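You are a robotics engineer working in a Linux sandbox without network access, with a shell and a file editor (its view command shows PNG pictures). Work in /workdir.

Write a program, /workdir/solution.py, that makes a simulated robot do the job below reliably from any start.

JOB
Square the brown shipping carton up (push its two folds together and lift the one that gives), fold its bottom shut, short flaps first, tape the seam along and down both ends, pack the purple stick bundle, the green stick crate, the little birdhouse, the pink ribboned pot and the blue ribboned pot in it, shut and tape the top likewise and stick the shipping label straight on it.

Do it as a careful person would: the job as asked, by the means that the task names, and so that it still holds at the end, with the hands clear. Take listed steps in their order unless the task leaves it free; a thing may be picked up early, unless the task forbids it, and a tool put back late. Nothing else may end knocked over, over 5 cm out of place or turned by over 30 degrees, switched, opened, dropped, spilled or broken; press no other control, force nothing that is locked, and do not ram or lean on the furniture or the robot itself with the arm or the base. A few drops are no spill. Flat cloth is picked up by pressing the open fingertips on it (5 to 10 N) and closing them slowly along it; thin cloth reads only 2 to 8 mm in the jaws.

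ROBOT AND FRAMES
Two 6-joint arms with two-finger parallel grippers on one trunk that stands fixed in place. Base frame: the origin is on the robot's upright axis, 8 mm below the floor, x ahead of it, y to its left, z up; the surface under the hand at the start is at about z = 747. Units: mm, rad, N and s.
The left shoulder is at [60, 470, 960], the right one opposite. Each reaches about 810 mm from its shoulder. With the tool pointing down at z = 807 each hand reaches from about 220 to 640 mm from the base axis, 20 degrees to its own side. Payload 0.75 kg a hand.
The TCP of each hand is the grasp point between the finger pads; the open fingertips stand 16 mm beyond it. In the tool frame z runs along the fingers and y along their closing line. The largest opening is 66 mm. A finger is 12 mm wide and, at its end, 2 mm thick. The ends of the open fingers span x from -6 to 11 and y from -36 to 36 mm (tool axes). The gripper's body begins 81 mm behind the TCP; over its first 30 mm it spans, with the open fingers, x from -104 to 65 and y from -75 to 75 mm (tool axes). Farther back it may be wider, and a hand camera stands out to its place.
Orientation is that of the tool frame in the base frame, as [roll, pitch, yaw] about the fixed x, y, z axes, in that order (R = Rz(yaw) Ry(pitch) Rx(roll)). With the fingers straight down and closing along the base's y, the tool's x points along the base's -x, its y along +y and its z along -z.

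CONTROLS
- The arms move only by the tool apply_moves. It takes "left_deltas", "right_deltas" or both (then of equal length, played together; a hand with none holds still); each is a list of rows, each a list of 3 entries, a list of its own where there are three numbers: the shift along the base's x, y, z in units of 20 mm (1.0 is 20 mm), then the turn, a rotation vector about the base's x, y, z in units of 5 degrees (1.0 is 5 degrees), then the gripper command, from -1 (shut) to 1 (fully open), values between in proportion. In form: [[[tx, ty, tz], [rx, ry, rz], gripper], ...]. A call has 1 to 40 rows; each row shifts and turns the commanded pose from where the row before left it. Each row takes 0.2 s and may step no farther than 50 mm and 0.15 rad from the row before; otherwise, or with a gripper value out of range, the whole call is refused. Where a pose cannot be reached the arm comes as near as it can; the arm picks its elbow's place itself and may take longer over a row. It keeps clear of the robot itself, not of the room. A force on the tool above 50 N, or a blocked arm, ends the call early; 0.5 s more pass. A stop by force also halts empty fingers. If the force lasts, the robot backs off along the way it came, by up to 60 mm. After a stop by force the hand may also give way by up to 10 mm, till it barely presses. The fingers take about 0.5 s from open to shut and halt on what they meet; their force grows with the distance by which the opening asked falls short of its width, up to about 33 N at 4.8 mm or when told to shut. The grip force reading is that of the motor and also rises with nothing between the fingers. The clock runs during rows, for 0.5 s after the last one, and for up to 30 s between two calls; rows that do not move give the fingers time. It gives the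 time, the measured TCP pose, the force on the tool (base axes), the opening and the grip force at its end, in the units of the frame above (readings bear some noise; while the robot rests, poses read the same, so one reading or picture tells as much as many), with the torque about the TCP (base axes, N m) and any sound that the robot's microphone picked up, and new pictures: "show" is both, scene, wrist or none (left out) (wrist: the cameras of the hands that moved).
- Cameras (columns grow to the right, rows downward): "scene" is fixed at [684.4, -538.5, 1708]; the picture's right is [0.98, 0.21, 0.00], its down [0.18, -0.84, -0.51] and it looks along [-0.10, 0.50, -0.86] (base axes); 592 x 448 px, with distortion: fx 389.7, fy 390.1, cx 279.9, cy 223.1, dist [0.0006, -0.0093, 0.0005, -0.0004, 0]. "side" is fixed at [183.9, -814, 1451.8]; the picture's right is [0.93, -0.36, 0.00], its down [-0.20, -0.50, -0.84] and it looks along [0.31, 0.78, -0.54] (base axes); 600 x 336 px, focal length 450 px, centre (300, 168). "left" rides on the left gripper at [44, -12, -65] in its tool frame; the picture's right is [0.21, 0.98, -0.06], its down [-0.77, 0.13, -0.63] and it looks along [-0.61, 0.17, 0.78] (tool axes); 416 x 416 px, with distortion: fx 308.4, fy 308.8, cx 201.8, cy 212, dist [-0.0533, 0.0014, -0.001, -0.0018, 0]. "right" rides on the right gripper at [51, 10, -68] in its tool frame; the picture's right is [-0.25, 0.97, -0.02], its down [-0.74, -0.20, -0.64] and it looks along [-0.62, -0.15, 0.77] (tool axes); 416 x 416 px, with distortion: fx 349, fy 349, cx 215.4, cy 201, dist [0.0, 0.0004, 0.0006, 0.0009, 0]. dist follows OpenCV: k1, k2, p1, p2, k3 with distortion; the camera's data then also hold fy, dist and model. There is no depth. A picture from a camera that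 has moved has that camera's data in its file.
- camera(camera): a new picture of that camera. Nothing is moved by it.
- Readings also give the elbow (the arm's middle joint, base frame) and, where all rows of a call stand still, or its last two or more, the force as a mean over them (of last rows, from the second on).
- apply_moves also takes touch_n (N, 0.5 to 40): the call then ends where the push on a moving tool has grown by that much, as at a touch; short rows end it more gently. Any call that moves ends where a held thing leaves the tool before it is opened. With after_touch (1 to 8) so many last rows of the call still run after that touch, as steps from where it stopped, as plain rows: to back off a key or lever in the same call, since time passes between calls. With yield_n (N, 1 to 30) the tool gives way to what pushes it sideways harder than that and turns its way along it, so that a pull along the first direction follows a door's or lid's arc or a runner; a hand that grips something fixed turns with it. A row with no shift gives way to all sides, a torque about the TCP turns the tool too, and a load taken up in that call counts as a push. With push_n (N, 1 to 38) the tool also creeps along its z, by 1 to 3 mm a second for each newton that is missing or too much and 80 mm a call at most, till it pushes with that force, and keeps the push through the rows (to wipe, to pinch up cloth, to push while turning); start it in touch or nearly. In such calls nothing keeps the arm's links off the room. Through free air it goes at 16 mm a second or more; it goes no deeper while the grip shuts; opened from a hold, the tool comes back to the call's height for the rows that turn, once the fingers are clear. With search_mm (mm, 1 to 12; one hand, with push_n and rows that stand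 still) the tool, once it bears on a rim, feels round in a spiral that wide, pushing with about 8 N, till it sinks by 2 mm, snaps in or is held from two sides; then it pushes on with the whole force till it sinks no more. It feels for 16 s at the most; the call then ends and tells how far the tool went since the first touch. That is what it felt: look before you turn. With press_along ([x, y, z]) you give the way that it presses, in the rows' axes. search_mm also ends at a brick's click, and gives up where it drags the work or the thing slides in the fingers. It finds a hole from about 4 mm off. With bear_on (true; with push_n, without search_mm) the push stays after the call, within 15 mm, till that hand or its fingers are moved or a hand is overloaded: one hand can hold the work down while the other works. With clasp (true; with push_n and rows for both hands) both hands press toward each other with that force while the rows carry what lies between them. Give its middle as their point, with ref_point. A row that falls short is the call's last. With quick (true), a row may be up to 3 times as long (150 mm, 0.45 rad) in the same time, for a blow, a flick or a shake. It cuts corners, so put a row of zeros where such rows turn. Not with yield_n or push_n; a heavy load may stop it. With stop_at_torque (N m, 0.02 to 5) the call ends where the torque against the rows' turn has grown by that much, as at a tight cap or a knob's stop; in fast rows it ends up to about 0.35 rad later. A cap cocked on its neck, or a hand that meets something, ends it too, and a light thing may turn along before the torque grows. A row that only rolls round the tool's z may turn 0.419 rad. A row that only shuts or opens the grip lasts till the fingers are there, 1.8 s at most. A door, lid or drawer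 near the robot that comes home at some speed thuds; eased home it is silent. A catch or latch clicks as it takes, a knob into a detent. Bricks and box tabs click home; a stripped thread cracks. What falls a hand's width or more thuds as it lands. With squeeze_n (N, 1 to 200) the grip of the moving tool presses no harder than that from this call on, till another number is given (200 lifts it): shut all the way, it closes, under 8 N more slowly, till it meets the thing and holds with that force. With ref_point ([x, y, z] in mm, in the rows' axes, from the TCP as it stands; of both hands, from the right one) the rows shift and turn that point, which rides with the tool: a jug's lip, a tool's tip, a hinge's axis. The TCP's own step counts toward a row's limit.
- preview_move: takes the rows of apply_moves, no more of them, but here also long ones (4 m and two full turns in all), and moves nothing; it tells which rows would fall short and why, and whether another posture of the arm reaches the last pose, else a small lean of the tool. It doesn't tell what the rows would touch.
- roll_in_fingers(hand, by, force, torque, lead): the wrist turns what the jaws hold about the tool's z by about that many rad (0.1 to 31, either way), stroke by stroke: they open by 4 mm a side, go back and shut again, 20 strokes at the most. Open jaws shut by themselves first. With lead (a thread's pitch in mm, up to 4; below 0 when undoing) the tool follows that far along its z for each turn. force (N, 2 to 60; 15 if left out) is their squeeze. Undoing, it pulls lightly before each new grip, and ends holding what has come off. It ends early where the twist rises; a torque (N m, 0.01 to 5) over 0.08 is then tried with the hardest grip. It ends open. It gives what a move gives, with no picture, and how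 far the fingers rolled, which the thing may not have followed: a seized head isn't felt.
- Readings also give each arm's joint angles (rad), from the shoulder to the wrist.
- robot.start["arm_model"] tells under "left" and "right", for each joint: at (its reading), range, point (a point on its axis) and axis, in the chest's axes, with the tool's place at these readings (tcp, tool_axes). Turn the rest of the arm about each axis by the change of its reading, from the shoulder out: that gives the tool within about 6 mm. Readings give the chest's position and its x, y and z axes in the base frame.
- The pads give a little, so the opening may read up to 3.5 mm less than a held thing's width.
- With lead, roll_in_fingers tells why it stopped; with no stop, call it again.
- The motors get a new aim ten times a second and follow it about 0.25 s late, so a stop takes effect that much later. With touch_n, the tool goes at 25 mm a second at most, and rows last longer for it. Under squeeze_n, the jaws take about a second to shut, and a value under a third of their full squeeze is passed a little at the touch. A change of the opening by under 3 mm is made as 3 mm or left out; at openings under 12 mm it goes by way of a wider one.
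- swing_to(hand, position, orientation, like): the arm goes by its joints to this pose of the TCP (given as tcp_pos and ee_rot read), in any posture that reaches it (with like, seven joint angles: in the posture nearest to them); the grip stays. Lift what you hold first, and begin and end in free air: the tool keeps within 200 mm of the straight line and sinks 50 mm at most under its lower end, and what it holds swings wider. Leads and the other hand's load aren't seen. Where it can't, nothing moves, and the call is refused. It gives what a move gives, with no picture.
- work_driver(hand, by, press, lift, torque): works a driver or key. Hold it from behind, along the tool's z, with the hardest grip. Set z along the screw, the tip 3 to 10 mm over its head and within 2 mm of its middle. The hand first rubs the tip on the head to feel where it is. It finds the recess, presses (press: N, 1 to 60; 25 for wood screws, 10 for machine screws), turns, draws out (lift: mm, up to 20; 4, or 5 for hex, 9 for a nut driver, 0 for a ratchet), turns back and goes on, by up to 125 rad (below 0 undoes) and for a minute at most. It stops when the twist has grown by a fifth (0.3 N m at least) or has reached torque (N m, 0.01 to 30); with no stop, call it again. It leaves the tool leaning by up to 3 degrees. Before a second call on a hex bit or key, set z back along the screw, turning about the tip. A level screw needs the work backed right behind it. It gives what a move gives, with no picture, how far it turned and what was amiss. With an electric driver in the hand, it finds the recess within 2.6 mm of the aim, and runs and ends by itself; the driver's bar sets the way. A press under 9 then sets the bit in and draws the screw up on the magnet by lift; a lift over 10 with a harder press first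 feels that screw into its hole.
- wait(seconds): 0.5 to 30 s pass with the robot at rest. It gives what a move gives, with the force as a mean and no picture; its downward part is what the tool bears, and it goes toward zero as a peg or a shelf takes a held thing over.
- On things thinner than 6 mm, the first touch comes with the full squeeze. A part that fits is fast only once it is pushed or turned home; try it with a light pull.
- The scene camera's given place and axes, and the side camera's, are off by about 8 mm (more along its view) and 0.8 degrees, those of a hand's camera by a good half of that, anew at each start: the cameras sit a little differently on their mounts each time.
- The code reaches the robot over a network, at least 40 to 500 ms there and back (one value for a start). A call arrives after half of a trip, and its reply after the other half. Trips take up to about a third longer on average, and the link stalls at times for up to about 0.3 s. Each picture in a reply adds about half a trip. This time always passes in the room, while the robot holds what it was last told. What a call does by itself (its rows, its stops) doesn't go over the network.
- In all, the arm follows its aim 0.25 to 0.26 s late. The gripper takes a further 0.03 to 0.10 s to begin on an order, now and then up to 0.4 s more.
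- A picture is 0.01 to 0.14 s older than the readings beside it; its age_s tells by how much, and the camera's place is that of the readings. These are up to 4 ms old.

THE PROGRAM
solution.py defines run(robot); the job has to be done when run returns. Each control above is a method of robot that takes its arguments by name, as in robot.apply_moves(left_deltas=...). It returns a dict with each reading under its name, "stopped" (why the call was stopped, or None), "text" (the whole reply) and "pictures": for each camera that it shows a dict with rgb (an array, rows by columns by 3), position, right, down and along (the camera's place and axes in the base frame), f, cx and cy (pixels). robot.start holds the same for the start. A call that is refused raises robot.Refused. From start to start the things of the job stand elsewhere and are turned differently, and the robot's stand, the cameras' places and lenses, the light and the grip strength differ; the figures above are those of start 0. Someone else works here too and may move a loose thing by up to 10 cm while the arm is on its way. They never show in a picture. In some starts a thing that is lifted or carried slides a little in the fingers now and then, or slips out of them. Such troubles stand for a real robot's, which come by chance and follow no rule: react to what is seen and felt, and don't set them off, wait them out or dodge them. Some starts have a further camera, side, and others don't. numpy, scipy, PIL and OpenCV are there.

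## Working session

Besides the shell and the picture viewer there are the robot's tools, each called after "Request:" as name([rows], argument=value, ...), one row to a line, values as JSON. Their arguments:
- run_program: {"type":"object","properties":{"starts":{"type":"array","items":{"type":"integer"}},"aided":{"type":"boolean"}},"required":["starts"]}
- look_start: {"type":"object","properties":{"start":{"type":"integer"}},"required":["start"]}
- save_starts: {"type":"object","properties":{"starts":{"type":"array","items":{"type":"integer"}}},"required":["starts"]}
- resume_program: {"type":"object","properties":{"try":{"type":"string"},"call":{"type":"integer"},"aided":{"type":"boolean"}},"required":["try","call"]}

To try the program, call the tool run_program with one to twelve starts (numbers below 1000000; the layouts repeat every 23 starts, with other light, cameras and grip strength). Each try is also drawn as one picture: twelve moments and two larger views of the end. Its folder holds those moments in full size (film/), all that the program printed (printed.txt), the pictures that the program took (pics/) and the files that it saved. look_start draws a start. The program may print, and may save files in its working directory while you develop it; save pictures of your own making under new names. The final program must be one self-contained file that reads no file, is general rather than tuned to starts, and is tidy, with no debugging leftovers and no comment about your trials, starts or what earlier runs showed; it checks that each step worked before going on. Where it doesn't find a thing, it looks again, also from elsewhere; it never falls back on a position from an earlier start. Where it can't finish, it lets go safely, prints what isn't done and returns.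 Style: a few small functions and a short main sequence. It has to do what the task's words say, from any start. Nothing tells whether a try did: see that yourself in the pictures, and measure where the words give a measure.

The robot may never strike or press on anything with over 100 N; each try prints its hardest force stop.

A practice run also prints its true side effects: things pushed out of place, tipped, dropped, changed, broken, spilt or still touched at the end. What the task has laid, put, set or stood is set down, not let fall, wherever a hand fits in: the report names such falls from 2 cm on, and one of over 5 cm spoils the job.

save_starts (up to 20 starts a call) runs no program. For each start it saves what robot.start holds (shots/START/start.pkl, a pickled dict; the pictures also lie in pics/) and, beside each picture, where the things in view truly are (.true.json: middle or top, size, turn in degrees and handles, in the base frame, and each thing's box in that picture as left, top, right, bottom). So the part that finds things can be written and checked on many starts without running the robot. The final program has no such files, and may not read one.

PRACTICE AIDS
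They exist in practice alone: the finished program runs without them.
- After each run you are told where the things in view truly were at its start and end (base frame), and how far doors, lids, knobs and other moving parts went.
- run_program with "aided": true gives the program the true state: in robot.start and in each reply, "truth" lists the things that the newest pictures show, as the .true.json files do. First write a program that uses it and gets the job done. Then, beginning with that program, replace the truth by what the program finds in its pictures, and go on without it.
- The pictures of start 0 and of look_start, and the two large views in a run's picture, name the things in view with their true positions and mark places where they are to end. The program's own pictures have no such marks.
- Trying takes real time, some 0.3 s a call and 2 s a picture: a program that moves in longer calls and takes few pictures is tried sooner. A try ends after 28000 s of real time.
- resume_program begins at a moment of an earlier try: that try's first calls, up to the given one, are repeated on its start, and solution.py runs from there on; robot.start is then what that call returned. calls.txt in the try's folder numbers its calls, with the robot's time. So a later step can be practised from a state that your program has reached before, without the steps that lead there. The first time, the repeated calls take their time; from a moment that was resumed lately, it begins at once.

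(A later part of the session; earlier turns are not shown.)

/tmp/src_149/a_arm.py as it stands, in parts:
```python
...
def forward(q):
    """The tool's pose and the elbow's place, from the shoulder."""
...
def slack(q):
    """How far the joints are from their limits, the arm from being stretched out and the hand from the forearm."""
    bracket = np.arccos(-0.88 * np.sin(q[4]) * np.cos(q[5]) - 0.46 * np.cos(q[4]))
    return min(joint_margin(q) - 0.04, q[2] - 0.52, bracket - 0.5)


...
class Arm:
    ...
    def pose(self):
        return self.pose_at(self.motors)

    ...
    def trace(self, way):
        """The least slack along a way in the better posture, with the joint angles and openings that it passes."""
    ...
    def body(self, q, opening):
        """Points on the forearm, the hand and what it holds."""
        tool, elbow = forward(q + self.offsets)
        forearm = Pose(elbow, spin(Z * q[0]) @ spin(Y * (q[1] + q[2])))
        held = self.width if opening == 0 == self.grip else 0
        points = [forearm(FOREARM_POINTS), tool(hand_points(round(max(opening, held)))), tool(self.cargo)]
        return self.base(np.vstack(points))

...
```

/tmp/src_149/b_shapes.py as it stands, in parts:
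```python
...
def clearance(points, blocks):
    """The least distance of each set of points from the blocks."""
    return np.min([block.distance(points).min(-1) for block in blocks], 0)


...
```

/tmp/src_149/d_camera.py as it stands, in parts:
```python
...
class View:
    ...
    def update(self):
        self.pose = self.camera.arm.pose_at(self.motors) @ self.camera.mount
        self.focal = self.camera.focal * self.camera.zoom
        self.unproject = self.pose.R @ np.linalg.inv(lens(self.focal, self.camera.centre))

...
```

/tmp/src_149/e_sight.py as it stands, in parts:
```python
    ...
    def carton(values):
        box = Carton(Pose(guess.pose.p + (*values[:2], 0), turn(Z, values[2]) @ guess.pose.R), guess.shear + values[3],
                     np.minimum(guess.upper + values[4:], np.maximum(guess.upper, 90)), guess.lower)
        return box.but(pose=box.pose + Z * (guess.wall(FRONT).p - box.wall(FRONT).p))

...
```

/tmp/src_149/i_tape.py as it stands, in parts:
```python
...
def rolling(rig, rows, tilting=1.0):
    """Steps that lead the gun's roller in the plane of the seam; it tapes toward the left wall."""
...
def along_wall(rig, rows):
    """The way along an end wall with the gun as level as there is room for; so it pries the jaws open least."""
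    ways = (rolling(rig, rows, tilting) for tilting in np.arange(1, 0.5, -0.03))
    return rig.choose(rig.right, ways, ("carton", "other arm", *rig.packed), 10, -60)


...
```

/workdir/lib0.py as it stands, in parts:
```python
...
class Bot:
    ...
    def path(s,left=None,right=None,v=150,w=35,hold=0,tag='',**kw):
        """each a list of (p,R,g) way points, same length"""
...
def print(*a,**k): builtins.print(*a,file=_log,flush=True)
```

```bash
cd /workdir && cat src/h_fold.py src/f_carry.py
```

```text
# ---------------------------------------------------------------- folding the flaps

SLANTS, SPREAD = (0, 15, -15, 30, -30), -38


def on_flap(box, side, roll, angle, opening, lean=0, force=0, slant=0, along=0, reach=66):
    """A step with the outer fingertip on a flap; the hand leans outward, and is slanted along the hinge."""
    flap = box.flap(side, angle)
    R = box.wall(side).R @ turn(Y, lean) @ turn(X, -slant) @ axes(-Z, y=X * roll)
    finger = pad(roll, max(opening, CARD)) + X * roll * np.clip(slant / 6, -6, 6)
    return Step(placed(finger, flap((CARD / 2, along, reach)), R), opening, -flap.R[:, 0] * force)


def shifted(step, shift, opening=None):
    return Step(step.to + shift, step.grip if opening is None else opening)


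def astride(box, side, step, opening):
    """The steps that set open jaws over a flap's edge and bring it to a step made for an upright flap."""
    away = box.flap(side, box.upper[side])(Z * 80) - box.flap(side, 0)(Z * 80)
    return [shifted(step, shift, opening) for shift in (away + Z * 45, away * (1, 1, 1.6), away * (0.5, 0.5, 1.3), 0)]


def spreading(box, side, slant, roll):
    """The way of a hand that bends a flap outward from within."""
    def push(angle, force):
        flap = box.flap(side, angle)
        R = box.wall(side).R @ turn(X, -slant) @ axes(-Z, y=X * roll)
        return Step(placed(pad(roll, CARD), flap((-CARD / 2, 0, 66)), R), 0, flap.R[:, 0] * force)

    first, last = push(box.upper[side] + 16, 0), push(-25, 0)
    return [[shifted(first, Z * 60), first, push(0, 1), push(-20, 2), push(-40, 3), push(-60, 3), push(-80, 4)],
            [push(-55, 1), last, shifted(last, Z * 70)]]


def gathering(box, side, slant, roll):
    """The way of a hand that stands a spread flap up again, leaning out just enough for its neighbours."""
    upright = on_flap(box, side, roll, 0, 0, slant=slant)
    return [[astride(box, side, upright, 45), on_flap(box, side, roll, 8, 45, 0, 3, slant)],
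            [shifted(upright, 0, 45), shifted(upright, Z * 50, 45)]]


def tucking(found, box, side, slant, roll):
    """The way of a hand that pinches a short flap, squares the tube at its place, folds the flap in and leaves."""
    rows = [(0, 0, 0, 0), (12, 0, 0, 0), *[(13, 12, 0, 0)] * 5, (18, 30, 0, 2), (28, 34, 3, 3), (45, 34, 10, 4),
            (65, 26, 20, 5), (85, 16, 27, 5), (103, 16, 25, 6), (95, 16, 25, 5), (70, 16, 20, 0)]
    *tuck, ease = [on_flap(box, side, roll, *row, np.interp(row[0], (25, 85), (slant, 0))) for row in rows]
    return [[astride(found, side, on_flap(found, side, roll, 0, 0, slant=slant), 45), SHUTTING], tuck,
            [ease, shifted(on_flap(box, side, roll, 50, 16, 20, 0, slant), Z * 62)]]


def closing_back(box, slant):
    """The way of a hand that holds the left flap down with one finger while its jaws bend the back flap over it,
    and then shuts that flap until its open jaws stand across the seam, a fingertip on each long flap."""
    def fork(angle, opening, reach, force=0):
        grip = placed(TIP, vec(0, 86, reach), turn(X, -slant) @ axes(-Z, y=X))
        return Step(box.flap(BACK, angle) @ grip, opening, -Z * force)

    def push(angle, reach, lean=0, force=0, opening=OPEN):
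        return on_flap(box, BACK, 1, angle, opening, lean, force, GRIPPING_SLANT if angle == 90 else slant, 62, reach)

    shut = [push(8, 62), [push(angle, 66 - angle / 8, 6, 3 + angle / 12) for angle in (25, 45, 60, 75, 88)], push(90, 54, 0, 24)]
    if is_tucked(box):
        return [shifted(shut[0], Z * 50), shut]
    return [[fork(0, 56, 108), fork(0, 56, 50), fork(0, 56, 5, 5), fork(0, 14, 5, 5),
             fork(22, 11, 6, 5), fork(38, 11, 14, 5), fork(54, 6, 15, 5), fork(54, 6, 15, 18)],
            [push(15, 12, -20, 0, 20), push(5, 14), shut]]


def is_tucked(box):
    """Tells whether the short flaps lie under a long one that has been shut and has sprung back."""
    return min(*box.upper[[LEFT, RIGHT]], box.upper[[BACK, FRONT]].max()) > 35


def closing_front(box, roll):
    """The way of a hand that pushes the front flap shut, opposite the other hand, bears on it and leaves."""
    def push(angle, force):
        return on_flap(box, FRONT, roll, angle, 0, 35, force, 25, -22, 62)

    shut = [push(angle, np.interp(angle, (-5, 15, 90), (0, 4.5, 10))) for angle in np.linspace(box.upper[FRONT] - 17, 90, 8)]
    return [[shifted(shut[0], box.pose.R @ (-25, 0, 50)), *shut, push(90, 18)], [push(90, 0), shifted(push(90, 0), Z * 80)]]


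def approach_flaps(rig, sides, make, slants=SLANTS):
    """Brings each hand to the start of a way for its flap; returns the legs of both ways in pairs."""
    ways = {arm: rig.choose(arm, (make(side, *style) for style in product(slants, ROLLS)), ("carton", "other arm"))
            for arm, side in zip(rig.arms, sides)}
    reach_carton(rig, ways)
    return zip(*ways.values())


def bend_flaps(rig, sides, make, slants, angle):
    """Works two opposite flaps, after which they should rest at about this angle."""
    box = rig.carton
    rig.bound_for = box.but(upper=np.where(np.isin(range(4), sides), angle, box.upper))
    for leg in approach_flaps(rig, sides, partial(make, box), slants):
        rig.both(leg, speed=70)
    park(rig, *rig.arms)
    see_carton(rig, rig.bound_for, rig.arms)


def tuck_in(rig):
    """Folds the short flaps in with the carton at its place; returns the way by which the right hand can leave its flap."""
    if rig.carton.upper[[BACK, FRONT]].max() > 8:
        bend_flaps(rig, (BACK, FRONT), spreading, (38, 45), SPREAD)
    if rig.carton.upper[[BACK, FRONT]].min() < -22:
        bend_flaps(rig, (BACK, FRONT), gathering, (35, 45), -10)
    box = rig.carton.but(pose=place_for(rig, rig.carton), shear=0)
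    rig.bound_for = box.but(upper=(47, 55, 47, 55))
    pinch, tuck, (leave_left, leave_right) = approach_flaps(rig, (LEFT, RIGHT), partial(tucking, rig.carton, box))
    rig.both(pinch, speed=60);log('   pinch',rig.left.width,rig.right.width)
    expect(min(arm.width for arm in rig.arms) > 1, "the fingers missed a short flap")
    rig.both(tuck, speed=60);probe(rig,'tucked')
    rig.go(rig.left, leave_left)
    see_carton(rig, box.but(upper=box.upper * (1, 0, 1, 0) + (0, 55, 0, 95)), [rig.left], (0, 1, 1, 1, 0))
    if rig.carton.upper[LEFT] < 25 or apart(rig.carton.pose, box.pose) > 32:
        rig.carton = rig.carton.but(upper=np.minimum(rig.carton.upper, 20))
        raise Trouble("the short flaps are not folded in")
    return leave_right


def fold_shut(rig):
    """Folds the upper flaps shut, the short ones first; the left hand stays on the seam."""
    left, right = rig.arms
    leave_flap = () if is_tucked(rig.carton) else tuck_in(rig)
    box = rig.carton
    fork, shut_back = back = rig.choose(left, (closing_back(box, slant) for slant in (58, 64, 52, 68, 48)),
                                        ("carton", "other arm"), 22)
    rig.travel({left: back})
    rig.go(left, fork, speed=60);probe(rig,'fork')
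    rig.go(right, leave_flap)
    shut_front, leave = front = rig.choose(right, (closing_front(box, roll) for roll in ROLLS), ("carton",))
    rig.travel({right: front})
    braced(rig, right, shut_front, speed=60);probe(rig,'front')
    expect(apart(right.pose, right.goal) < 25, "the front flap jams")
    braced(rig, left, shut_back, speed=60)
    rig.go(right, leave);probe(rig,'shut')
    see_shut(rig, [right])


def see_shut(rig, arms):
    views = see_carton(rig, rig.carton.but(upper=SHUT), arms, (0, 1, 0, 1, 0))
    expect(rig.carton.upper.min() > 75, "the long flaps are not shut")
    return views


# ---------------------------------------------------------------- handling loose things

SHUTTING, ROLLS = [None, 0, 0, 0, 0], (1, -1)
TILTS, SKEWS = (0, 15, -15, 30, -30, 42, -42, 52, -52), (0, 7, -7, 15, -15, 30, -30)
# The height at which each good is held, and the turn after which it can be held alike.
GOODS = {"purple stick bundle": (25, 180), "green stick crate": (27, 180), "little birdhouse": (42, 90),
         "pink ribboned pot": (48, 20), "blue ribboned pot": (48, 20)}
GUN_GRIP = placed(TIP, vec(-31, -17, -6), axes(-Z, X))
# The fingers slant in toward the gun's roll, and come level to the label's free end.
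LEAD_INS = {"tape gun": vec(-18, 0, 80), "label": vec(-45, 0, 2)}
# Fingers that lean much farther than this touch a surface with their smooth backs, not with their pads.
GRIPPING_SLANT = 39


def pad(side, opening=OPEN):
    """The end of one finger's pad, in the tool frame."""
    return TIP + Y * side * opening / 2


def pressing(spot, opening, force, heading, slant, roll):
    """The way of a hand that bears on a spot with its fingertips and leaves; it leans toward a heading."""
    touch = placed(TIP - X * roll * min(slant / 6, 6), spot, turn(Z, heading) @ turn(Y, slant) @ axes(-Z, -X * roll))
    return [[Step(touch + Z * 35, opening), touch, Step(touch, None, -Z * force)], [touch, touch + Z * 35]]


def braced(rig, arm, way, speed):
    """Leads one arm along a way, pausing at each step, while the other stays and takes up the sideways push."""
    other = rig.other(arm)
    for step in steps_of(way):
        rig.move({arm: step, other: Step(other.aim, None, other.force * Z - step.force * (X + Y))}, speed)


def approach(rig, name, plan):
    """Brings hands to the start of the ways planned for a thing's pose, anew if things have moved; returns the ways."""
    for _ in range(4):
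        before = dict(rig.things)
        ways = plan(before[name])
        rig.travel(ways)
        views = [snap(rig, arm) for arm in ways]
        if max(apart(see(rig, one, views), before[one]) for one in {name, *strays(rig, views)}) < 15:
            ways = {arm: carried_along(way, rig.things[name] @ before[name].inv) for arm, way in ways.items()}
            rig.travel(ways)
            return ways
    raise Trouble(f"the {name} does not stay in its place")


def carried_along(way, motion):
    if isinstance(way, (list, tuple)):
        return [carried_along(leg, motion) for leg in way]
    step = Step.of(way)
    return Step(step.to and motion @ step.to, step.grip, motion.R @ step.force)


def reaching(name, pose, hold):
    """The way of a hand to its hold on a thing."""
    before = hold + LEAD_INS.get(name, Z * 25 - hold.R[:, 2] * 55)
    return [Step(pose @ before, np.clip(THINGS[name].widths[1] + 20, 30, OPEN)), Step(pose @ hold)]


def holding(name, tilt):
    return Pose(Z * (GOODS[name][0] - abs(tilt) / 7), turn(Y, tilt) @ DOWN)


def holds(name, tilt, skew=0):
    """The poses of a hand on a thing, in the thing's frame; it may be askew as far as the open jaws allow."""
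    if name not in GOODS:
        return [GUN_GRIP, GUN_GRIP @ Pose(-X * 8, turn(Z, 180))] * (tilt == skew == 0)
    step, width = GOODS[name][1], 2 * THINGS[name].blocks[0].half[1]
    fits = abs(skew) <= min(OPEN - width, step / 2)
    return [Pose(R=turn(Z, angle + skew)) @ holding(name, tilt) for angle in range(0, 360, step) if fits]


def access(rig, arm, name, pose, tilt, blocks):
    return max(rig.leeway(arm, reaching(name, pose, hold), blocks) for hold in holds(name, tilt))


def close_in(rig, arm, name, hold):
    """Leads open fingers round a thing, with a last look from half way or, if that shows too little, from farther back."""
    def advance(part):
        before, grip = reaching(name, rig.things[name], hold)
        rig.go(arm, before.to.toward(grip.to, part), speed=60)
        rig.settle(arm)

    def found_from(part):
        advance(part)
        pose, fit = glance([snap(rig, arm)], name, rig.things[name]);log('   closer %.2f'%fit,(pose.p-rig.things[name].p)@arm.pose.R[:,:2])
        return fit > 0.2 and remember(rig, name, pose)

    if name in GOODS:
        expect(found_from(0.42) or found_from(0) or found_from(-0.5), f"the {name} is not where it was")
        advance(0.42)
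    rig.go(arm, rig.things[name] @ hold, speed=50);centred_log(rig,arm,name)
    expect(np.linalg.norm(arm.pose.p - arm.goal.p) < 9, f"a finger has met the {name}")
    rig.settle(arm)


def pick_up(rig, arm, name, grips, onward=()):
    """Grips a thing with the first of these poses in its own frame that the hand has room for, also when shifted onward."""
    def plan(pose):
        ways = (reaching(name, pose, hold) + [pose @ (hold + shift) for shift in onward] for hold in grips)
        return {arm: rig.choose(arm, ways, [name], 15 if name in GOODS else 6)}

    grip = approach(rig, name, plan)[arm][1].to
    hold = rig.things[name].inv @ grip
    close_in(rig, arm, name, hold)
    rig.go(arm, SHUTTING);log(rig.robot.n,'grip',name,arm.name,arm.width)
    least, most = THINGS[name].widths
    expect(least <= arm.width <= most, f"the fingers did not shut on the {name} as they should")
    arm.held, arm.hold, arm.gripped_width, arm.load = name, hold, arm.width, (THINGS[name].kg, hold.inv(X * 10))
    arm.cargo = np.vstack([block.outline(-1, 1) for block in solids(name, hold.inv)])
    del rig.room[name]


def lifting(rig, arm, pose):
    """The way up of a hand with its load. Held flat, the gun would sag in the fingers, so it is tipped on edge first."""
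    def tipped(pitch, roll):
        gun = pose @ placed(arm.hold.p, arm.hold.p, turn(Y, pitch) @ turn(X, roll)) @ arm.hold
        return gun + Z * (grip(arm.cargo)[:, 2].min() - gun(arm.cargo)[:, 2].min())

    grip = pose @ arm.hold
    if arm.held not in GOODS:
        tips = grid((30, 22, 15, 8), (55, -55, 45, -45, 35, -35, 20, -20), (0,))[:, :2]
        ways = ([*(tipped(*part * angles) for part in (0, 0.2, 0.45, 0.7, 1)), tipped(*angles) + Z * 60]
                for angles in sorted(tips, key=lambda angles: np.cos(np.radians(angles)).prod()))
        enough = min(rig.leeway(arm, grip, rig.blocks(arm, ["table"])) - 5, 2)
        with suppress(Trouble):
            return rig.choose(arm, ways, ["table"], enough, enough - 8)
    return [grip + Z * 15, grip + Z * 70]


def hoist(rig, arm):
    rig.go(arm, lifting(rig, arm, rig.things[arm.held]), speed=80)


def lower(rig, arm, grip, wider):
    """Sets down what a hand holds and opens the fingers by so much; returns where the thing then stands."""
    name, pose = arm.held, grip @ arm.hold.inv
    rig.go(arm, Step(grip + -Z, None, -2 * Z), speed=40)
    arm.unload()
    rig.go(arm, Step(grip, min(arm.width + wider, OPEN)), None, None)
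    return remember(rig, name, pose)


def set_down(rig, arm, pose):
    """Carries what a hand holds to a pose on the table and leaves it there."""
    name, hold = arm.held, arm.hold
    way = lifting(rig, arm, pose)[::-1]
    rig.travel({arm: way})
    rig.go(arm, way, speed=80)
    lower(rig, arm, pose @ hold, 25)
    rig.go(arm, reaching(name, pose, hold)[0].to, speed=80)
    see(rig, name, [snap(rig, arm)])
```

```bash
cd /workdir && cat src/l_clear.py; sed -n 150,180p src/c_rig.py
```

```text
# ---------------------------------------------------------------- making room

SQUARING_SPOTS = grid((430, 450, 465), range(-40, 121, 20), (-12, -6, 0))


def swept(rig, ways, blocks=()):
    """The points low over the table that hands on these ways and these blocks take up."""
    points = np.vstack([step.to(hand_points(30)) for step in steps_of(ways) if step.to] + [block.filling() for block in blocks])
    return points[points[:, 2] < rig.table.pose.p[2] + 80]


def passage(box, end):
    return [box.but(pose=pose).bulk()[0] for pose in carried(box, end)]


def squaring_space(rig, flat):
    return swept(rig, squaring(flat), solids("flat carton", flat) + passage(opened(flat), rig.places.upturned))


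def turning_space(rig, start):
    upturned, (lying, toppled) = Carton(start, upper=SHUT), lying_down(rig)
    return swept(rig, toppling(upturned, toppled, 32), passage(upturned, toppled) + passage(lying, rig.places.upright))


def roomy(rig, arm, name, pose, hold, least=-2):
    return rig.leeway(arm, reaching(name, pose, hold), rig.blocks(arm, (name, "other arm"))) > least


def grips_on(rig, name, least):
    return [(arm, hold) for skew, tilt, arm in product(SKEWS, (*TILTS, 62, -62, 70, -70), rig.arms)
            for hold in holds(name, tilt, skew) if roomy(rig, arm, name, rig.things[name], hold, least)]


def handy(rig, name, pose, doubt=0):
    """Tells whether a thing could be fetched from a pose in its turn; for a good, with the open carton at its place."""
    if name not in GOODS:
        return all(roomy(rig, rig.right, name, pose, GUN_GRIP @ Pose(R=turn(Z, skew))) for skew in (-doubt - 4, 0, doubt + 4))
    before = list(GOODS)[:list(GOODS).index(name) + 1]
    blocks = rig.blocks(rig.left, ("flat carton", "other arm", *before))
    blocks += Carton(rig.places.upright, 0, [SPREAD - 12] * 4, SHUT).bulk()
    return any(access(rig, arm, name, pose, tilt, blocks) > doubt * 0.8 - 3 for tilt, arm in product(TILTS[:5], rig.arms))


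def in_the_way(rig, space):
    return [name for name in (*GOODS, "tape gun") if clearance(space, rig.room[name]) < 12]


def free_spots(rig, name, near, space):
    """Poses for a thing on the table, the nearest first, clear of a space and of all other things; then tighter ones."""
    others = rig.blocks(rig.left, (name, "table", "other arm"))
    shifts = 70 * np.sinh(np.linspace(-2.45, 2.45, 41))
    moves = sorted(grid(shifts, shifts, shifts[8:33:2]), key=np.linalg.norm)
    for (gap, doubt), (*shift, arc) in product([(20, 6), (13, 1), (3, 0)], moves):
        pose = level(*near.p + (*shift, 0), near.yaw + 0.6 * arc)
        blocks = solids(name, pose)
        if (rig.table.distance(blocks[0].outline(0)).max() < -10
                and clearance(np.vstack([block.filling() for block in blocks]), others) > (22 if name in GOODS else 8)
                and clearance(space, blocks) > gap and handy(rig, name, pose, doubt)):
            yield pose


def put_back(rig, arm, near, space):
    """Sets down what a hand holds at the nearest free spot to a pose."""
    for spot in free_spots(rig, arm.held, near, space):
        if roomy(rig, arm, arm.held, spot, arm.hold):
            log('back',ints((spot.p-near.p)[:2]),round((spot@near.inv).yaw))
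            return set_down(rig, arm, spot)
    raise Trouble(f"the {arm.held} finds no room on the table")


def put_aside(rig, name, space):
    """Moves a thing to the nearest free spot; tells whether a hand could do that."""
    grips = grips_on(rig, name, -2) or grips_on(rig, name, -8)
    for spot in free_spots(rig, name, rig.things[name], space) if grips else ():
        for arm in rig.arms:
            fitting = [hold for hand, hold in grips if hand is arm and roomy(rig, arm, name, spot, hold)]
            if fitting:
                log('aside',name,arm.name,ints(rig.things[name].p[:2]),'to',ints(spot.p[:2]),round(spot.yaw-rig.things[name].yaw))
                pick_up(rig, arm, name, fitting)
                hoist(rig, arm)
                set_down(rig, arm, spot)
                park(rig, arm)
                return True
    return False


def make_room(rig):
    """Moves aside what is in the way or hard to fetch, having chosen where the carton is to be squared."""
    def bother(flat):
        moves = sum(1 if name in GOODS else 2.5 for name in in_the_way(rig, squaring_space(rig, flat)))
        return 150 * moves + apart(flat, rig.things["flat carton"])

    flat = rig.flat_place = min((level(x, y, rig.table.pose.p[2], yaw) for x, y, yaw in SQUARING_SPOTS), key=bother);log('flat to',ints(flat.p),round(flat.yaw))
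    gun_path = Block(rig.places.upright @ Pose((0, -50, 8)), (60, 480, 40))
    space = needed = np.vstack([squaring_space(rig, flat), turning_space(rig, rig.places.upturned), gun_path.filling()])
    if "tape gun" in in_the_way(rig, squaring_space(rig, flat)) or not handy(rig, "tape gun", rig.things["tape gun"]):
        expect(put_aside(rig, "tape gun", squaring_space(rig, flat)), "the tape gun is in the way")
    for _ in range(9):
        awkward = [name for name in GOODS if name in in_the_way(rig, space) or not handy(rig, name, rig.things[name])]
        if not awkward:
            return
        if not any(put_aside(rig, name, space) for name in awkward):
            space = np.vstack([space, Block(rig.things[awkward[0]], (130, 130, 60)).filling()]);log('stuck',awkward)
    expect(all(clearance(needed, rig.room[name]) > -10 for name in GOODS), "the table is too crowded")


def drawing(rig, arm, spot, start, goal):
    """The way of a hand that bears on a spot of the carton and draws it from one pose to another."""
    def way(slant, roll):
        bear, lift = pressing(start(spot), 50, 7, 120 * arm.side, slant, roll)
        return [bear, [carried_along(bear[-1], motion) for motion in motions], carried_along(lift, motions[-1])]

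    motions = [start.toward(goal, part) @ start.inv for part in (0.5, 1)]
    ways = (way(*style) for style in product((0, 15, 30), ROLLS))
    return rig.choose(arm, ways, ("flat carton", "carton", "table", "other arm"))


def slide_flat(rig, goal):
    """Draws the flat carton to a goal with the fingertips on it; where they slip, they take it by its folds."""
    def drawn(flat):
        return {arm: drawing(rig, arm, (30, 130 * arm.side - 85, 2 * CARD), flat, goal) for arm in rig.arms}

    def clasped(flat):
        rows = [(0, 12, (70, 70)), (0, 12, (-3, -7)), (4, 0, (-3, -7))]
        stops = [(flat, *row) for row in rows] + [(goal, *row) for row in rows[::-1]]
        ways = zip(rig.arms, zip(*(beside_folds(*stop) for stop in stops)))
        return {arm: rig.choose(arm, [way], ("flat carton", "table", "other arm")) for arm, way in ways}

    for plan in (drawn, drawn, clasped, clasped):
        if apart(rig.things["flat carton"], goal) < 12:
            return
        rig.move(approach(rig, "flat carton", plan), speed=50)
        remember(rig, "flat carton", goal)
        see(rig, "flat carton", [view for arm in rig.arms for view in overlook(rig, arm, goal((0, 100 * arm.side - 85, 0)))])
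    expect(apart(rig.things["flat carton"], goal) < 20, "the flat carton does not slide")
            raise Trouble(f"the {arm.name} arm finds no free way")
        return route

    def follow(self, arm, goal, opening):
        route = self.route(arm, goal, max(opening, arm.grip))
        self.play(self.smooth({arm: [arm.row] + [(q, opening, Z * 0) for q in route]}))

    def flip_wrist(self, arm, goal):
        """Bends the wrist the other way, high over the arm's own side; rows cannot lead it through straight."""
        bent = max(arm.aim, goal, key=lambda q: q[4])
        before, after = (vec(0.3 * bent[0], -0.2, 1.95, np.copysign(1.5, bent[3]), np.copysign(0.17, q[4]), 0.9 * bent[5])
                         for q in (arm.aim, goal))
        self.follow(arm, before, arm.grip)
        if arm.motors[4] * goal[4] > 0:
            return arm.restart()
        self.swing(arm, after, forward(after)[0] + arm.mount)

    def travel(self, ways):
        """Takes the arms through free air to the first steps of their ways, in postures that suit the rest."""
        for arm, way in ways.items():
            goal, opening = arm.trace(way)[1][0]
            if goal[4] * arm.aim[4] < 0:
                self.flip_wrist(arm, goal)
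            self.follow(arm, goal, opening)
            if not arm.sure or np.abs(arm.motors - goal).max() > 0.5 or apart(arm.pose, arm.goal) > 18:
                self.swing(arm, goal, arm.command)
        self.settle(*ways)
```

```bash
cd /workdir && sed -n 36,66p runs/149_start102/log.txt | cut -c1-240; echo ...; sed -n 76,106p runs/149_start102/log.txt | cut -c1-240; echo; sed -n 62,88p runs/149_start101/log.txt | cut -c1-240; ls runs/149_start102
```

```text
265 box [380 -34 881] moved [0 -6] -2 shear 0 [-1 55 -2 95] 0.98 2
     true lbf=52 rbf=99 lsr=7 bw=91 walls off [2 -6 0] [2 -4 0] [0 -3 0] [1 -4 0]
!! STOP call 267 stopped in row 33 (left hand): the held thing left the tool; the commanded pose is now the measured one
298 box [386 -33 881] moved [7 1] 5 shear 0 [90 90 84 90] 0.98 2
     true bbf=90 lbf=90 fbf=90 rbf=90 lsr=7 bw=92 walls off [3 -3 0] [2 -1 0] [-1 1 0] [2 -1 0]
302 saw tape gun [465 -328 774] -22 0.97 err [1 -1]
   lag [-0.8  1.   2.6]
307 grip tape gun right 21.8
   true roller [22 -185 30]
   sag -20 0.61
      gun True centre [0 -3 -6] dip -6 swing 1
  ~ 322 heard: rip
   roller [-1 -128 -34] 1.2
  ~ 324 heard: rip
   roller [0 -128 7] 1.3
  ~ 329 heard: rip
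  ~ 330 heard: rip, rip, rip, rip
   roller [-3 -37 14] 0.5
  ~ 331 heard: rip, rip
   roller [0 27 15] 0.5
  ~ 339 heard: rip, rip
  ~ 340 heard: rip, rip
   roller [-2 156 6] 0.0
!! STOP call 344 stopped in row 2 (right hand): the force on the tool passed its limit at 50 N (the readings are from after the
  ~ 344 heard: rip
TROUBLE stopped in row 2 (right hand): the force on the tool passed its limit at 50 N (the readings are from after the stop); the commanded pose is now the measured one ['run_tape111', 'lay_tape80', 'lead_gun72', 'braced32', 'move55', 'play
== mark 345 trouble
!! STOP call 346 stopped in row 4 (right hand): the force on the tool passed its limit at 50 N (the readings are from after the
!! STOP call 347 stopped in row 5 (right hand): the force on the tool passed its limit at 50 N (the readings are from after the
TROUBLE a hand could not put its load down ['expect23']
== mark 348 trouble
...
!! STOP call 356 stopped in row 5 (right hand): the force on the tool passed its limit at 50 N (the readings are from after the
TROUBLE a hand could not put its load down ['seal9', 'tape_seam120', 'persist53', 'expect23']
== mark 357 trouble
  ~ 361 heard: snap
371 saw tape gun [465 -328 774] -21 0.93 err [1 -1]
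393 box [388 -36 881] moved [1 -3] 1 shear 0 [88 90 83 90] 0.98 4
     true bbf=90 lbf=90 fbf=90 rbf=90 lsr=7 bw=92 walls off [2 -2 0] [1 -1 0] [-1 0 0] [0 -2 0]
402 saw tape gun [464 -329 774] -21 0.97 err [0 -2]
   lag [0.3 1.  0. ]
405 grip tape gun right 21.8
   true roller [33 -185 33]
   sag -31 0.58
      gun True centre [-2 -3 -8] dip -9 swing 1
  ~ 419 heard: rip
   roller [-1 -128 -38] 1.2
  ~ 421 heard: rip
   roller [-1 -127 8] 1.3
  ~ 425 heard: rip
  ~ 426 heard: rip
  ~ 427 heard: rip, rip, rip
   roller [-3 -38 14] 0.5
  ~ 428 heard: rip, rip
   roller [0 25 13] 0.5
  ~ 436 heard: rip, rip
  ~ 437 heard: rip, rip
   roller [-1 156 6] 0.0
!! STOP call 441 stopped in row 2 (right hand): the force on the tool passed its limit at 50 N (the readings are from after the
  ~ 441 heard: rip
TROUBLE stopped in row 2 (right hand): the force on the tool passed its limit at 50 N (the readings are from after the stop); the commanded pose is now the measured one ['run_tape111', 'lay_tape80', 'lead_gun72', 'braced32', 'move55', 'play
== mark 442 trouble
HALT Halt() [16, 6, 121, 56, 9, 120, 58, 137]

     true lbf=52 rbf=98 bw=92 walls off [3 -1 -1] [4 1 -1] [1 1 -1] [1 -1 -1]
!! STOP call 416 stopped in row 3 (left hand): the held thing left the tool; the commanded pose is now the measured one
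449 box [386 -31 874] moved [4 0] 4 shear 0 [90 90 88 90] 0.99 2
     true bbf=90 lbf=90 fbf=90 rbf=90 ftf=2 bw=92 walls off [2 1 -1] [2 3 -1] [0 4 -1] [1 2 -1]
454 saw tape gun [459 -440 767] -18 0.96 err [-1 3]
   lag [ 0.3 -0.8  0.5]
457 grip tape gun right 21.8
   true roller [22 -188 34]
   sag -22 0.93
      gun True centre [-3 -1 -7] dip -6 swing -0
  ~ 472 heard: rip
   roller [0 -129 -33] 1.2
  ~ 474 heard: rip
   roller [1 -128 9] 1.4
  ~ 479 heard: rip
  ~ 480 heard: rip, rip, rip, rip
   roller [-2 -43 13] 0.0
  ~ 481 heard: rip, rip
   roller [0 21 12] 0.0
  ~ 488 heard: rip, rip
  ~ 489 heard: rip, rip
   roller [-1 155 7] 0.0
!! STOP call 493 stopped in row 2 (right hand): the force on the tool passed its limit at 50 N (the readings are from after the
  ~ 493 heard: rip
TROUBLE stopped in row 2 (right hand): the force on the tool passed its limit at 50 N (the readings are from after the stop); the commanded pose is now the measured one ['run_tape111', 'lay_tape80', 'lead_gun72', 'braced32', 'move55', 'play
== mark 494 trouble
!! STOP call 495 stopped in row 5 (right hand): the force on the tool passed its limit at 50 N (the readings are from after the
box0222.jpg
box0222.pkl
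box0228.jpg
box0228.pkl
box0249.jpg
box0249.pkl
box0256.jpg
box0256.pkl
box0265.jpg
box0265.pkl
box0298.jpg
box0298.pkl
box0393.jpg
box0393.pkl
calls.txt
film
film.png
lefts.pkl
log.txt
mark148.pkl
mark224.pkl
mark249.pkl
mark345.pkl
mark348.pkl
mark351.pkl
mark354.pkl
mark357.pkl
mark442.pkl
pics
printed.txt
solution.py
survey.pkl
```

View /workdir/runs/149_start102/film.png

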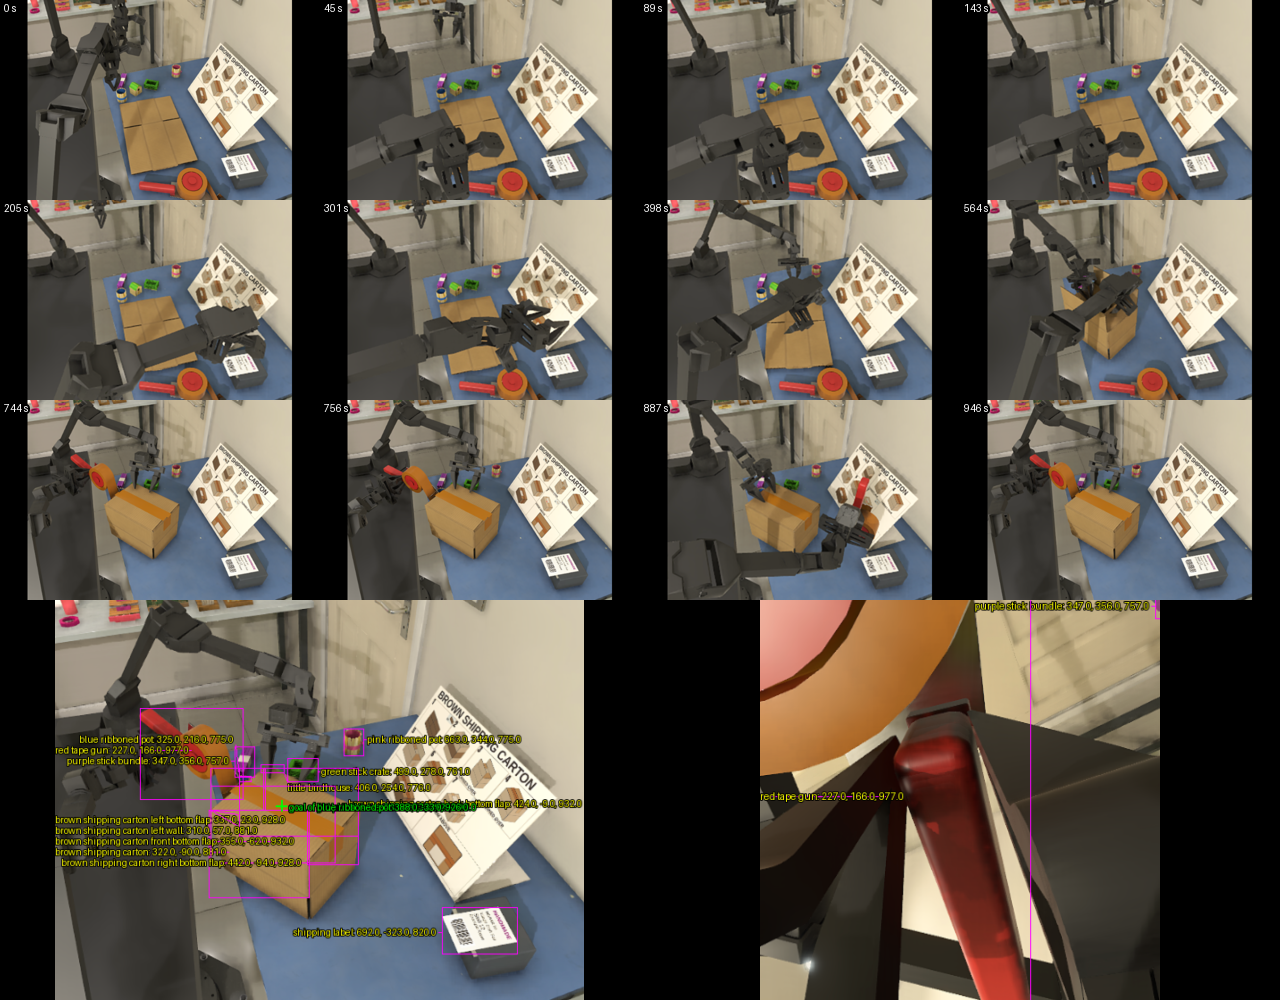

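```bash
cd /workdir && sed -n 340,350p runs/149_start102/calls.txt | cut -c1-400; sed -n 1,140p dev.py
```

```text
340 735.4 s apply_moves
341 737.1 s apply_moves
342 739.1 s apply_moves
343 742.3 s apply_moves
344 743.6 s apply_moves
345 743.7 s camera
346 745.1 s apply_moves
347 746.7 s apply_moves
348 746.7 s camera
349 748.1 s apply_moves
350 749.7 s apply_moves
"""practice helpers: loads src/*.py into one namespace, adds logging and truth"""
import sys,glob,pickle,builtins,time,traceback
for _f in sorted(glob.glob('/workdir/src/*.py')): exec(compile(open(_f).read(),_f,'exec'))
np.set_printoptions(precision=1,suppress=True,linewidth=200)
_log=None
def log(*a):
    global _log
    if _log is None: _log=open('log.txt','w')
    builtins.print(*a,file=_log,flush=True)
DOWN=axes(-Z,-X)
T={}
HALT=[1];KEEP=[1]
class Halt(Exception): pass
def halting(f):
    def g(robot):
        try: f(robot)
        except (Halt,Trouble) as e: log('HALT',repr(e),[l.lineno for l in traceback.extract_tb(e.__traceback__)])
    return g
class Spy:
    def __init__(s,robot): s._r=robot;s.start=robot.start;s.Refused=robot.Refused;s.n=0;s.upd(robot.start);s.last=robot.start
    def upd(s,r):
        for x in r.get('truth') or []: T[x['name'].replace('brown shipping carton ','').replace('brown shipping ','')]=dict(x,n=s.n)
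    def __getattr__(s,k):
        def f(**kw):
            try: r=getattr(s._r,k)(**kw)
            except s.Refused as e: log('REFUSED',k,e,np.degrees(kw.get('like',0)),[np.degrees(s.last[a+'_joint angles']) for a in('left','right')],s.last['text'][-600:]);raise
            s.n+=1;s.upd(r)
            if 'clock' in r: s.last=r
            if r.get('stopped'):
                log('!! STOP call',s.n,r['stopped'][:110])
                if HALT and 'force' in r['stopped']: raise Halt()
            for l in r['text'].split('\n'):
                if any(w in l.lower() for w in('sound','heard','thud','click','micro','short','reach')): log('  ~',s.n,l[:150])
            if k=='camera' and KEEP: pickle.dump(dict(pic=r['pictures'][kw['camera']],read={a:b for a,b in s.last.items() if a not in('pictures','arm_model','truth')},T=dict(T)),open(f"c{s.n:03d}_{kw['camera']}.pkl",'wb'))
            return r
        return f
def short(k): return ''.join(w[0] for w in k.split())
def state(rig,tag='',*pics):
    for p in pics: rig.robot.camera(camera=p)
    c=T.get('carton',{});n=rig.robot.n
    log('##',n,tag,[int(x) for x in c.get('centre',[])],c.get('yaw'),c.get('tilt'),'' if c.get('n')==n else '?',' '.join(f"{short(k)}={v['now']:.0f}{'' if v['n']==n else '?'}" for k,v in sorted(T.items(),key=lambda kv:kv[0].split()[1:]+kv[0].split()) if 'now' in v))
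def rep(rig,tag='',*arms):
    for a in arms or rig.arms:
        log('  ',rig.robot.n,tag,a.name,a.pose.p,'err',a.pose.p-a.goal.p,'dq',np.degrees(a.motors-a.aim),'w',a.width,'F',rig.robot.last[a.name+'_contact_force'])
CAL={(19,'left'):([.4,-.6,0,-1.8,-1,2.2],[-.7,1.2,-4.3]),(19,'right'):([.2,.4,-.7,-.8,1.1,1.],[1.9,0,-1.0]),(5,'left'):([.7,.4,-.3,-2.2,.9,3],[4.3,2.1,1.7]),(5,'right'):([.2,0,.1,-1.5,3.4,-.4],[11.7,3.3,.4]),(3,'left'):([-1.1,.1,.1,3.7,1.7,-1.2],[7.4,-3.1,.4]),(3,'right'):([1,.2,-.1,-3.1,1.1,-1.3],[4.9,2,1.9])}
def setup(robot,s=None):
    rig=Rig(Spy(robot))
    for a in rig.arms:
        if s is not None: a.offsets=np.radians(CAL[s,a.name][0]);a.base=Pose(a.mount+CAL[s,a.name][1])
        if robot.start[a.name+'_grip_force']>15: a.grip=0
    return rig
class FakeRobot:
    """kinematics only"""
    class Refused(Exception): pass
    def __init__(s,n):
        import json
        s.start=pickle.load(open(f'/workdir/shots/{n}/start.pkl','rb'));tr=[]
        for f in sorted(glob.glob(f'/workdir/shots/{n}/pics/*.true.json')):
            d=json.load(open(f));tr+=d if isinstance(d,list) else d['things']
        s.start['truth']=tr;s.fake=True
    def __getattr__(s,k):
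        return lambda **kw:dict(s.start,stopped=None,text='',truth=[])
def dry(run,n):
    import os;os.makedirs('/tmp/dry',exist_ok=True);os.chdir('/tmp/dry')
    def note(self,reply):
        self.reply=reply
        for a in self.arms: a.motors=a.aim.copy()
        return reply
    def swing(self,arm,aim,command): arm.aim,arm.command,arm.sure=aim,command,True;arm.motors=aim.copy()
    Rig.note=note;Rig.swing=swing
    try: run(FakeRobot(n))
    finally: print(open('log.txt').read())
def qs(rig,tag=''): log('   q',tag,*[np.degrees(a.aim).round() for a in rig.arms])
def thing(k): 
    t=T[k];log('   T',k,t['n'],t['centre'],t.get('yaw'),t.get('tilt'),t.get('handles',''),t.get('foot_top_z'))
PROBE=['side']
def probe(rig,tag=''):
    if isinstance(rig.robot._r,FakeRobot): return qs(rig,tag)
    if PROBE:
        state(rig,tag,*PROBE);log('      err',*[(a.pose.p-a.goal.p).round() for a in rig.arms],[a.width for a in rig.arms])
def steps(rig,ways,**k):
    for st in zip(*ways.values()): rig.move({a:[s] for a,s in zip(ways,st)},**k);probe(rig)
FLIP=[False]
def mark(rig,tag='',**extra):
    n=rig.robot.n;log('== mark',n,tag)
    pickle.dump(dict(rig={k:v for k,v in vars(rig).items() if k not in('robot','reply')},T=dict(T),extra=extra),open(f'mark{n}.pkl','wb'))
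def resume(robot,tr,n,s='*'):
    d=pickle.load(open(glob.glob(f'/workdir/runs/{tr:03d}_start{s}/mark{n}.pkl')[0],'rb'));T.update(d['T'])
    if isinstance(robot,FakeRobot): robot.start['truth']=[]
    rig=Rig.__new__(Rig);vars(rig).update(d['rig']);rig.robot=Spy(robot);rig.robot.n=n;rig.heard=[]
    if rig.table and not hasattr(rig,'places'): height=rig.table.pose.p[2];exec(re.search(r'rig.places = .*\n.*',open('/workdir/src/e_sight.py').read())[0])
    return rig,d['extra']
TN={'flat carton':'carton','tape gun':'red tape gun','label':'shipping label'}
def ints(v): return str(np.round(v).astype(int).tolist()).replace(',','')
def seen_log(rig,name,pose,fit,tag=""):
    t=T.get(TN.get(name,name));e=''
    if t and 'centre' in t:
        if name=='flat carton' and 'gauge' not in T: T['gauge']=dict(g=pose.p-t['centre']+Z*1.8)
        e='err '+ints((pose.p-t['centre']-T['gauge']['g'])[:2+(name=='label')])
    log(rig.robot.n,'saw'+tag,name,ints(pose.p),round(pose.yaw),'%.2f'%fit,e)
def carton_log(rig,guess,box,fit,views,tag=""):
    n=rig.robot.n;log(n,"near %.2f"%fit) if tag else log(n,'box',ints(box.pose.p),'moved',ints((box.pose.p-guess.pose.p)[:2]),'%.0f'%(box.pose@guess.pose.inv).yaw,'shear %.0f'%box.shear,ints(box.upper),'%.2f'%fit,len(views))
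    if 'gauge' in T and views and not tag:
        W=[t['centre']+T['gauge']['g'] for k,t in T.items() if (k=='carton' or k.endswith('wall')) and t['n']>n-12]
        log('     true',*[f"{short(k)}={v['now']:.0f}" for k,v in sorted(T.items(),key=lambda kv:kv[0].split()[1:]+['blfr'.find(kv[0][0])*'x']) if 'now' in v and abs(v['now'])>1.5 and short(k) not in('lw','rw')],'walls off',*[ints(min((box.wall(i).p-w for i in range(4)),key=np.linalg.norm)) for w in W])
    ims=[]
    for v in views:
        im=v.rgb.copy();cv2.drawContours(im,cv2.findContours(silhouette(v,box.panels()),cv2.RETR_LIST,cv2.CHAIN_APPROX_NONE)[0],-1,(0,255,0),1);ims.append(im)
    if ims: cv2.imwrite(f'box{n:04d}.jpg',np.hstack(ims)[...,::-1]);pickle.dump((views,guess,box),open(f'box{n:04d}.pkl','wb'))
def keep(rig,V,spots): pickle.dump(dict(V=V,T=T,arms=rig.arms,spots=spots),open('survey.pkl','wb'))
def fake(rig): return isinstance(rig.robot._r,FakeRobot)
def gun_in_hand(rig):
    if fake(rig) or 'gauge' not in T: return
    rig.robot.camera(camera='right');g=T['red tape gun'];P=(rig.right.pose@GUN_GRIP.inv).inv;c,h=P(np.array([g['centre'],g['handles'][0]])+T['gauge']['g']);d=c-h
    log('      gun',g['n']==rig.robot.n,'centre',ints(c),'dip %.0f swing %.0f'%(np.degrees(np.arctan2(d[2],d[0])),np.degrees(np.arctan2(d[1],d[0]))-10.4))
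def stowed_log(rig,arm,name):
    if fake(rig) or 'gauge' not in T: return
    rig.robot.camera(camera=arm.name);t=T[name];log('   stowed',t['n']==rig.robot.n,ints(t['centre']+T['gauge']['g']-rig.things[name].p),'tilt',t.get('tilt'))
def job(rig,first=0,last=99):
    for k,(what,step) in list(enumerate(JOB))[first:last]:
        t=time.time();persist(rig,step,rig.arms);mark(rig,f'{k} {what} %.0fs clock %.0f'%(time.time()-t,rig.robot.last['clock']))
def blind():
    """dry runs: kinematics only, things are where they are thought to be"""
    g=globals()
    def note(self,reply):
        self.reply=reply
        for a in self.arms: a.motors=a.aim.copy();a.width=a.grip or 21
        self.heard=['rip']
        return reply
    def swing(self,arm,aim,command): arm.aim,arm.command,arm.sure=aim,command,True;arm.motors=aim.copy()
    Rig.note=note;Rig.swing=swing;g['snap']=lambda rig,arm:None;g['probe']=lambda *a:0;g['see']=lambda rig,name,views=():rig.things[name]
    g['fit_carton']=lambda v,b,l:(b,1);g['glance']=lambda v,n,l:(l,1);g['fit_thing']=lambda v,n,s:(s[0],1,1);g['locate']=lambda v,n,s,r:(s,1);g['seen_log']=lambda *a:0;g['carton_log']=lambda rig,a,b,f,v,t=0:t or len(v) in(2,4) or log('   views',len(v));g['likeness']=lambda *a:1;g['strays']=lambda *a:[];g['sight_gun']=lambda rig:setattr(rig.right,'contact',GUN_GRIP.inv(ROLLER));g['tape_tints']=lambda *a:np.ones(3)
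    for k in THINGS: THINGS[k]=THINGS[k]._replace(widths=(-1,99))
def trouble_log(rig):
    e=sys.exc_info()[1];TROUBLES.append(e)
    log('TROUBLE',e,[l.name+str(l.lineno) for l in traceback.extract_tb(e.__traceback__)][1:]);rig.robot.camera(camera='scene');mark(rig,'trouble')
    if len(TROUBLES)>MOST[0]: raise Halt()
TROUBLES=[];MOST=[5]
View.opening=66
def stepwise():
```

```bash
cd /workdir && cat > tmp/q1.py <<'E'
import sys; sys.path.insert(0,'/workdir')
from dev import *
import dev
def load(tr,s,n):
    d=pickle.load(open(f'/workdir/runs/{tr}_start{s}/mark{n}.pkl','rb'));rig=Rig.__new__(Rig);vars(rig).update(d['rig']);return rig
for s,n in ((102,345),(102,348),(102,351),(102,354),(102,357),(102,442),(101,494),(101,593),(95,403)):
    rig=load(149,s,n);r=rig.right
    print(s,n,'q',np.degrees(r.motors),'off',np.degrees(r.offsets),'tcp',r.pose.p,'box',rig.carton.pose.p,round(rig.carton.pose.yaw),'slack %.2f'%slack(r.motors),'wrist',np.linalg.norm(forward(r.motors)[0](-Z*HAND)))
    print('     ',{k:round(float(clearance(r.body(r.motors,20),b))) for k,b in rig.room.items() if clearance(r.body(r.motors,20),b)<60})
rig=load(149,102,345);r=rig.right
print(r.hold.R)
for row in r.trace([along_wall(rig, UP_FIRST_END), rolling(rig, ONTO_LID + TO_LAST_END), along_wall(rig, DOWN_LAST_END)])[1][-9:]: print(np.degrees(row[0]))
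E
python3 tmp/q1.py; grep -n "Places\|places = " -A3 src/e_sight.py | head -30
```

```text
102 345 q [  92.7   52.5   60.8   84.1  -63.3 -143.3] off [ 1.  -0.  -0.1 -3.4  0.9 -1.2] tcp [191.7 187.  964.7] box [386.3 -33.4 881.4] 40 slack 0.27 wrist 550.2923478419734
      {'stand': 55, 'carton': -11}
102 348 q [  93.3   52.5   62.4   82.   -64.1 -143.8] off [ 1.  -0.  -0.1 -3.4  0.9 -1.2] tcp [185.5 185.2 961.5] box [386.3 -33.4 881.4] 40 slack 0.27 wrist 546.688894700216
      {'stand': 51, 'carton': -11}
102 351 q [  94.1   52.5   65.1   79.9  -64.9 -143.1] off [ 1.  -0.  -0.1 -3.4  0.9 -1.2] tcp [176.6 181.1 951.3] box [386.3 -33.4 881.4] 40 slack 0.27 wrist 540.3997639349845
      {'stand': 40, 'carton': -11}
102 354 q [  94.5   52.3   67.6   76.1  -65.5 -142.7] off [ 1.  -0.  -0.1 -3.4  0.9 -1.2] tcp [169.9 179.5 948.6] box [386.3 -33.4 881.4] 40 slack 0.27 wrist 534.2415806127327
      {'stand': 35, 'carton': -9}
102 357 q [  95.1   52.1   70.8   72.6  -66.4 -142.1] off [ 1.  -0.  -0.1 -3.4  0.9 -1.2] tcp [161.  175.3 941.9] box [386.3 -33.4 881.4] 40 slack 0.27 wrist 526.0304029495942
      {'stand': 26, 'carton': -8}
102 442 q [  93.3   53.4   57.7   87.4  -66.4 -146.4] off [ 1.  -0.  -0.1 -3.4  0.9 -1.2] tcp [191.6 183.1 969.1] box [387.7 -36.1 881.4] 41 slack 0.25 wrist 556.9367257828271
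      {'carton': -11}
101 494 q [  93.8   55.    57.5   82.3  -65.5 -143.2] off [-0.1  0.1  0.  -0.7  2.4 -2.3] tcp [194.4 190.9 956. ] box [386.2 -31.2 874.2] 40 slack 0.22 wrist 557.2939990013007
      {'stand': 47, 'carton': -12}
101 593 q [  93.6   52.9   60.9   80.3  -64.4 -140.9] off [-0.1  0.1  0.  -0.7  2.4 -2.3] tcp [193.8 188.1 962.2] box [386.5 -32.7 874.2] 40 slack 0.26 wrist 550.0385264270851
      {'stand': 52, 'carton': -11}
95 403 q [39.5 35.  63.8 23.1 79.3  3.3] off [ 1.2  0.3 -0.2 -3.1  1.2 -1.6] tcp [412.5 -77.3 935.7] box [376.  -30.8 886.7] 34 slack 0.57 wrist 543.3809731264652
      {'carton': -82}
[[ 1.   0.   0.1]
 [ 0.  -1.   0. ]
 [ 0.1  0.  -1. ]]
[  91.2   40.3   64.8   87.9  -59.2 -132.3]
[  91.7   42.5   63.5   87.2  -60.  -134.9]
[  92.2   44.7   62.    86.5  -60.9 -137.7]
[  92.6   47.1   60.4   85.8  -61.7 -140.5]
[  93.    49.5   58.5   85.3  -62.4 -143.6]
[  93.5   52.    56.4   84.8  -63.1 -146.8]
[  92.8   50.    60.7   83.4  -62.8 -144.2]
[  92.8   51.6   61.1   82.3  -63.2 -141.9]
[  92.8   53.4   61.4   81.3  -63.6 -139.7]
129:Places = namedtuple("Places", "upturned lying upright")
130-
131-
132-def solids(name, pose):
--
293:    rig.places = Places(level(380, -28, height + FLAP_END, 37), Pose((400, -13, height + HALF_WIDTH + CARD / 2), turn(Y, -90)),
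294-                        level(378, -48, height + LID, 44))
295-    rig.gun_home = rig.things["tape gun"]
```

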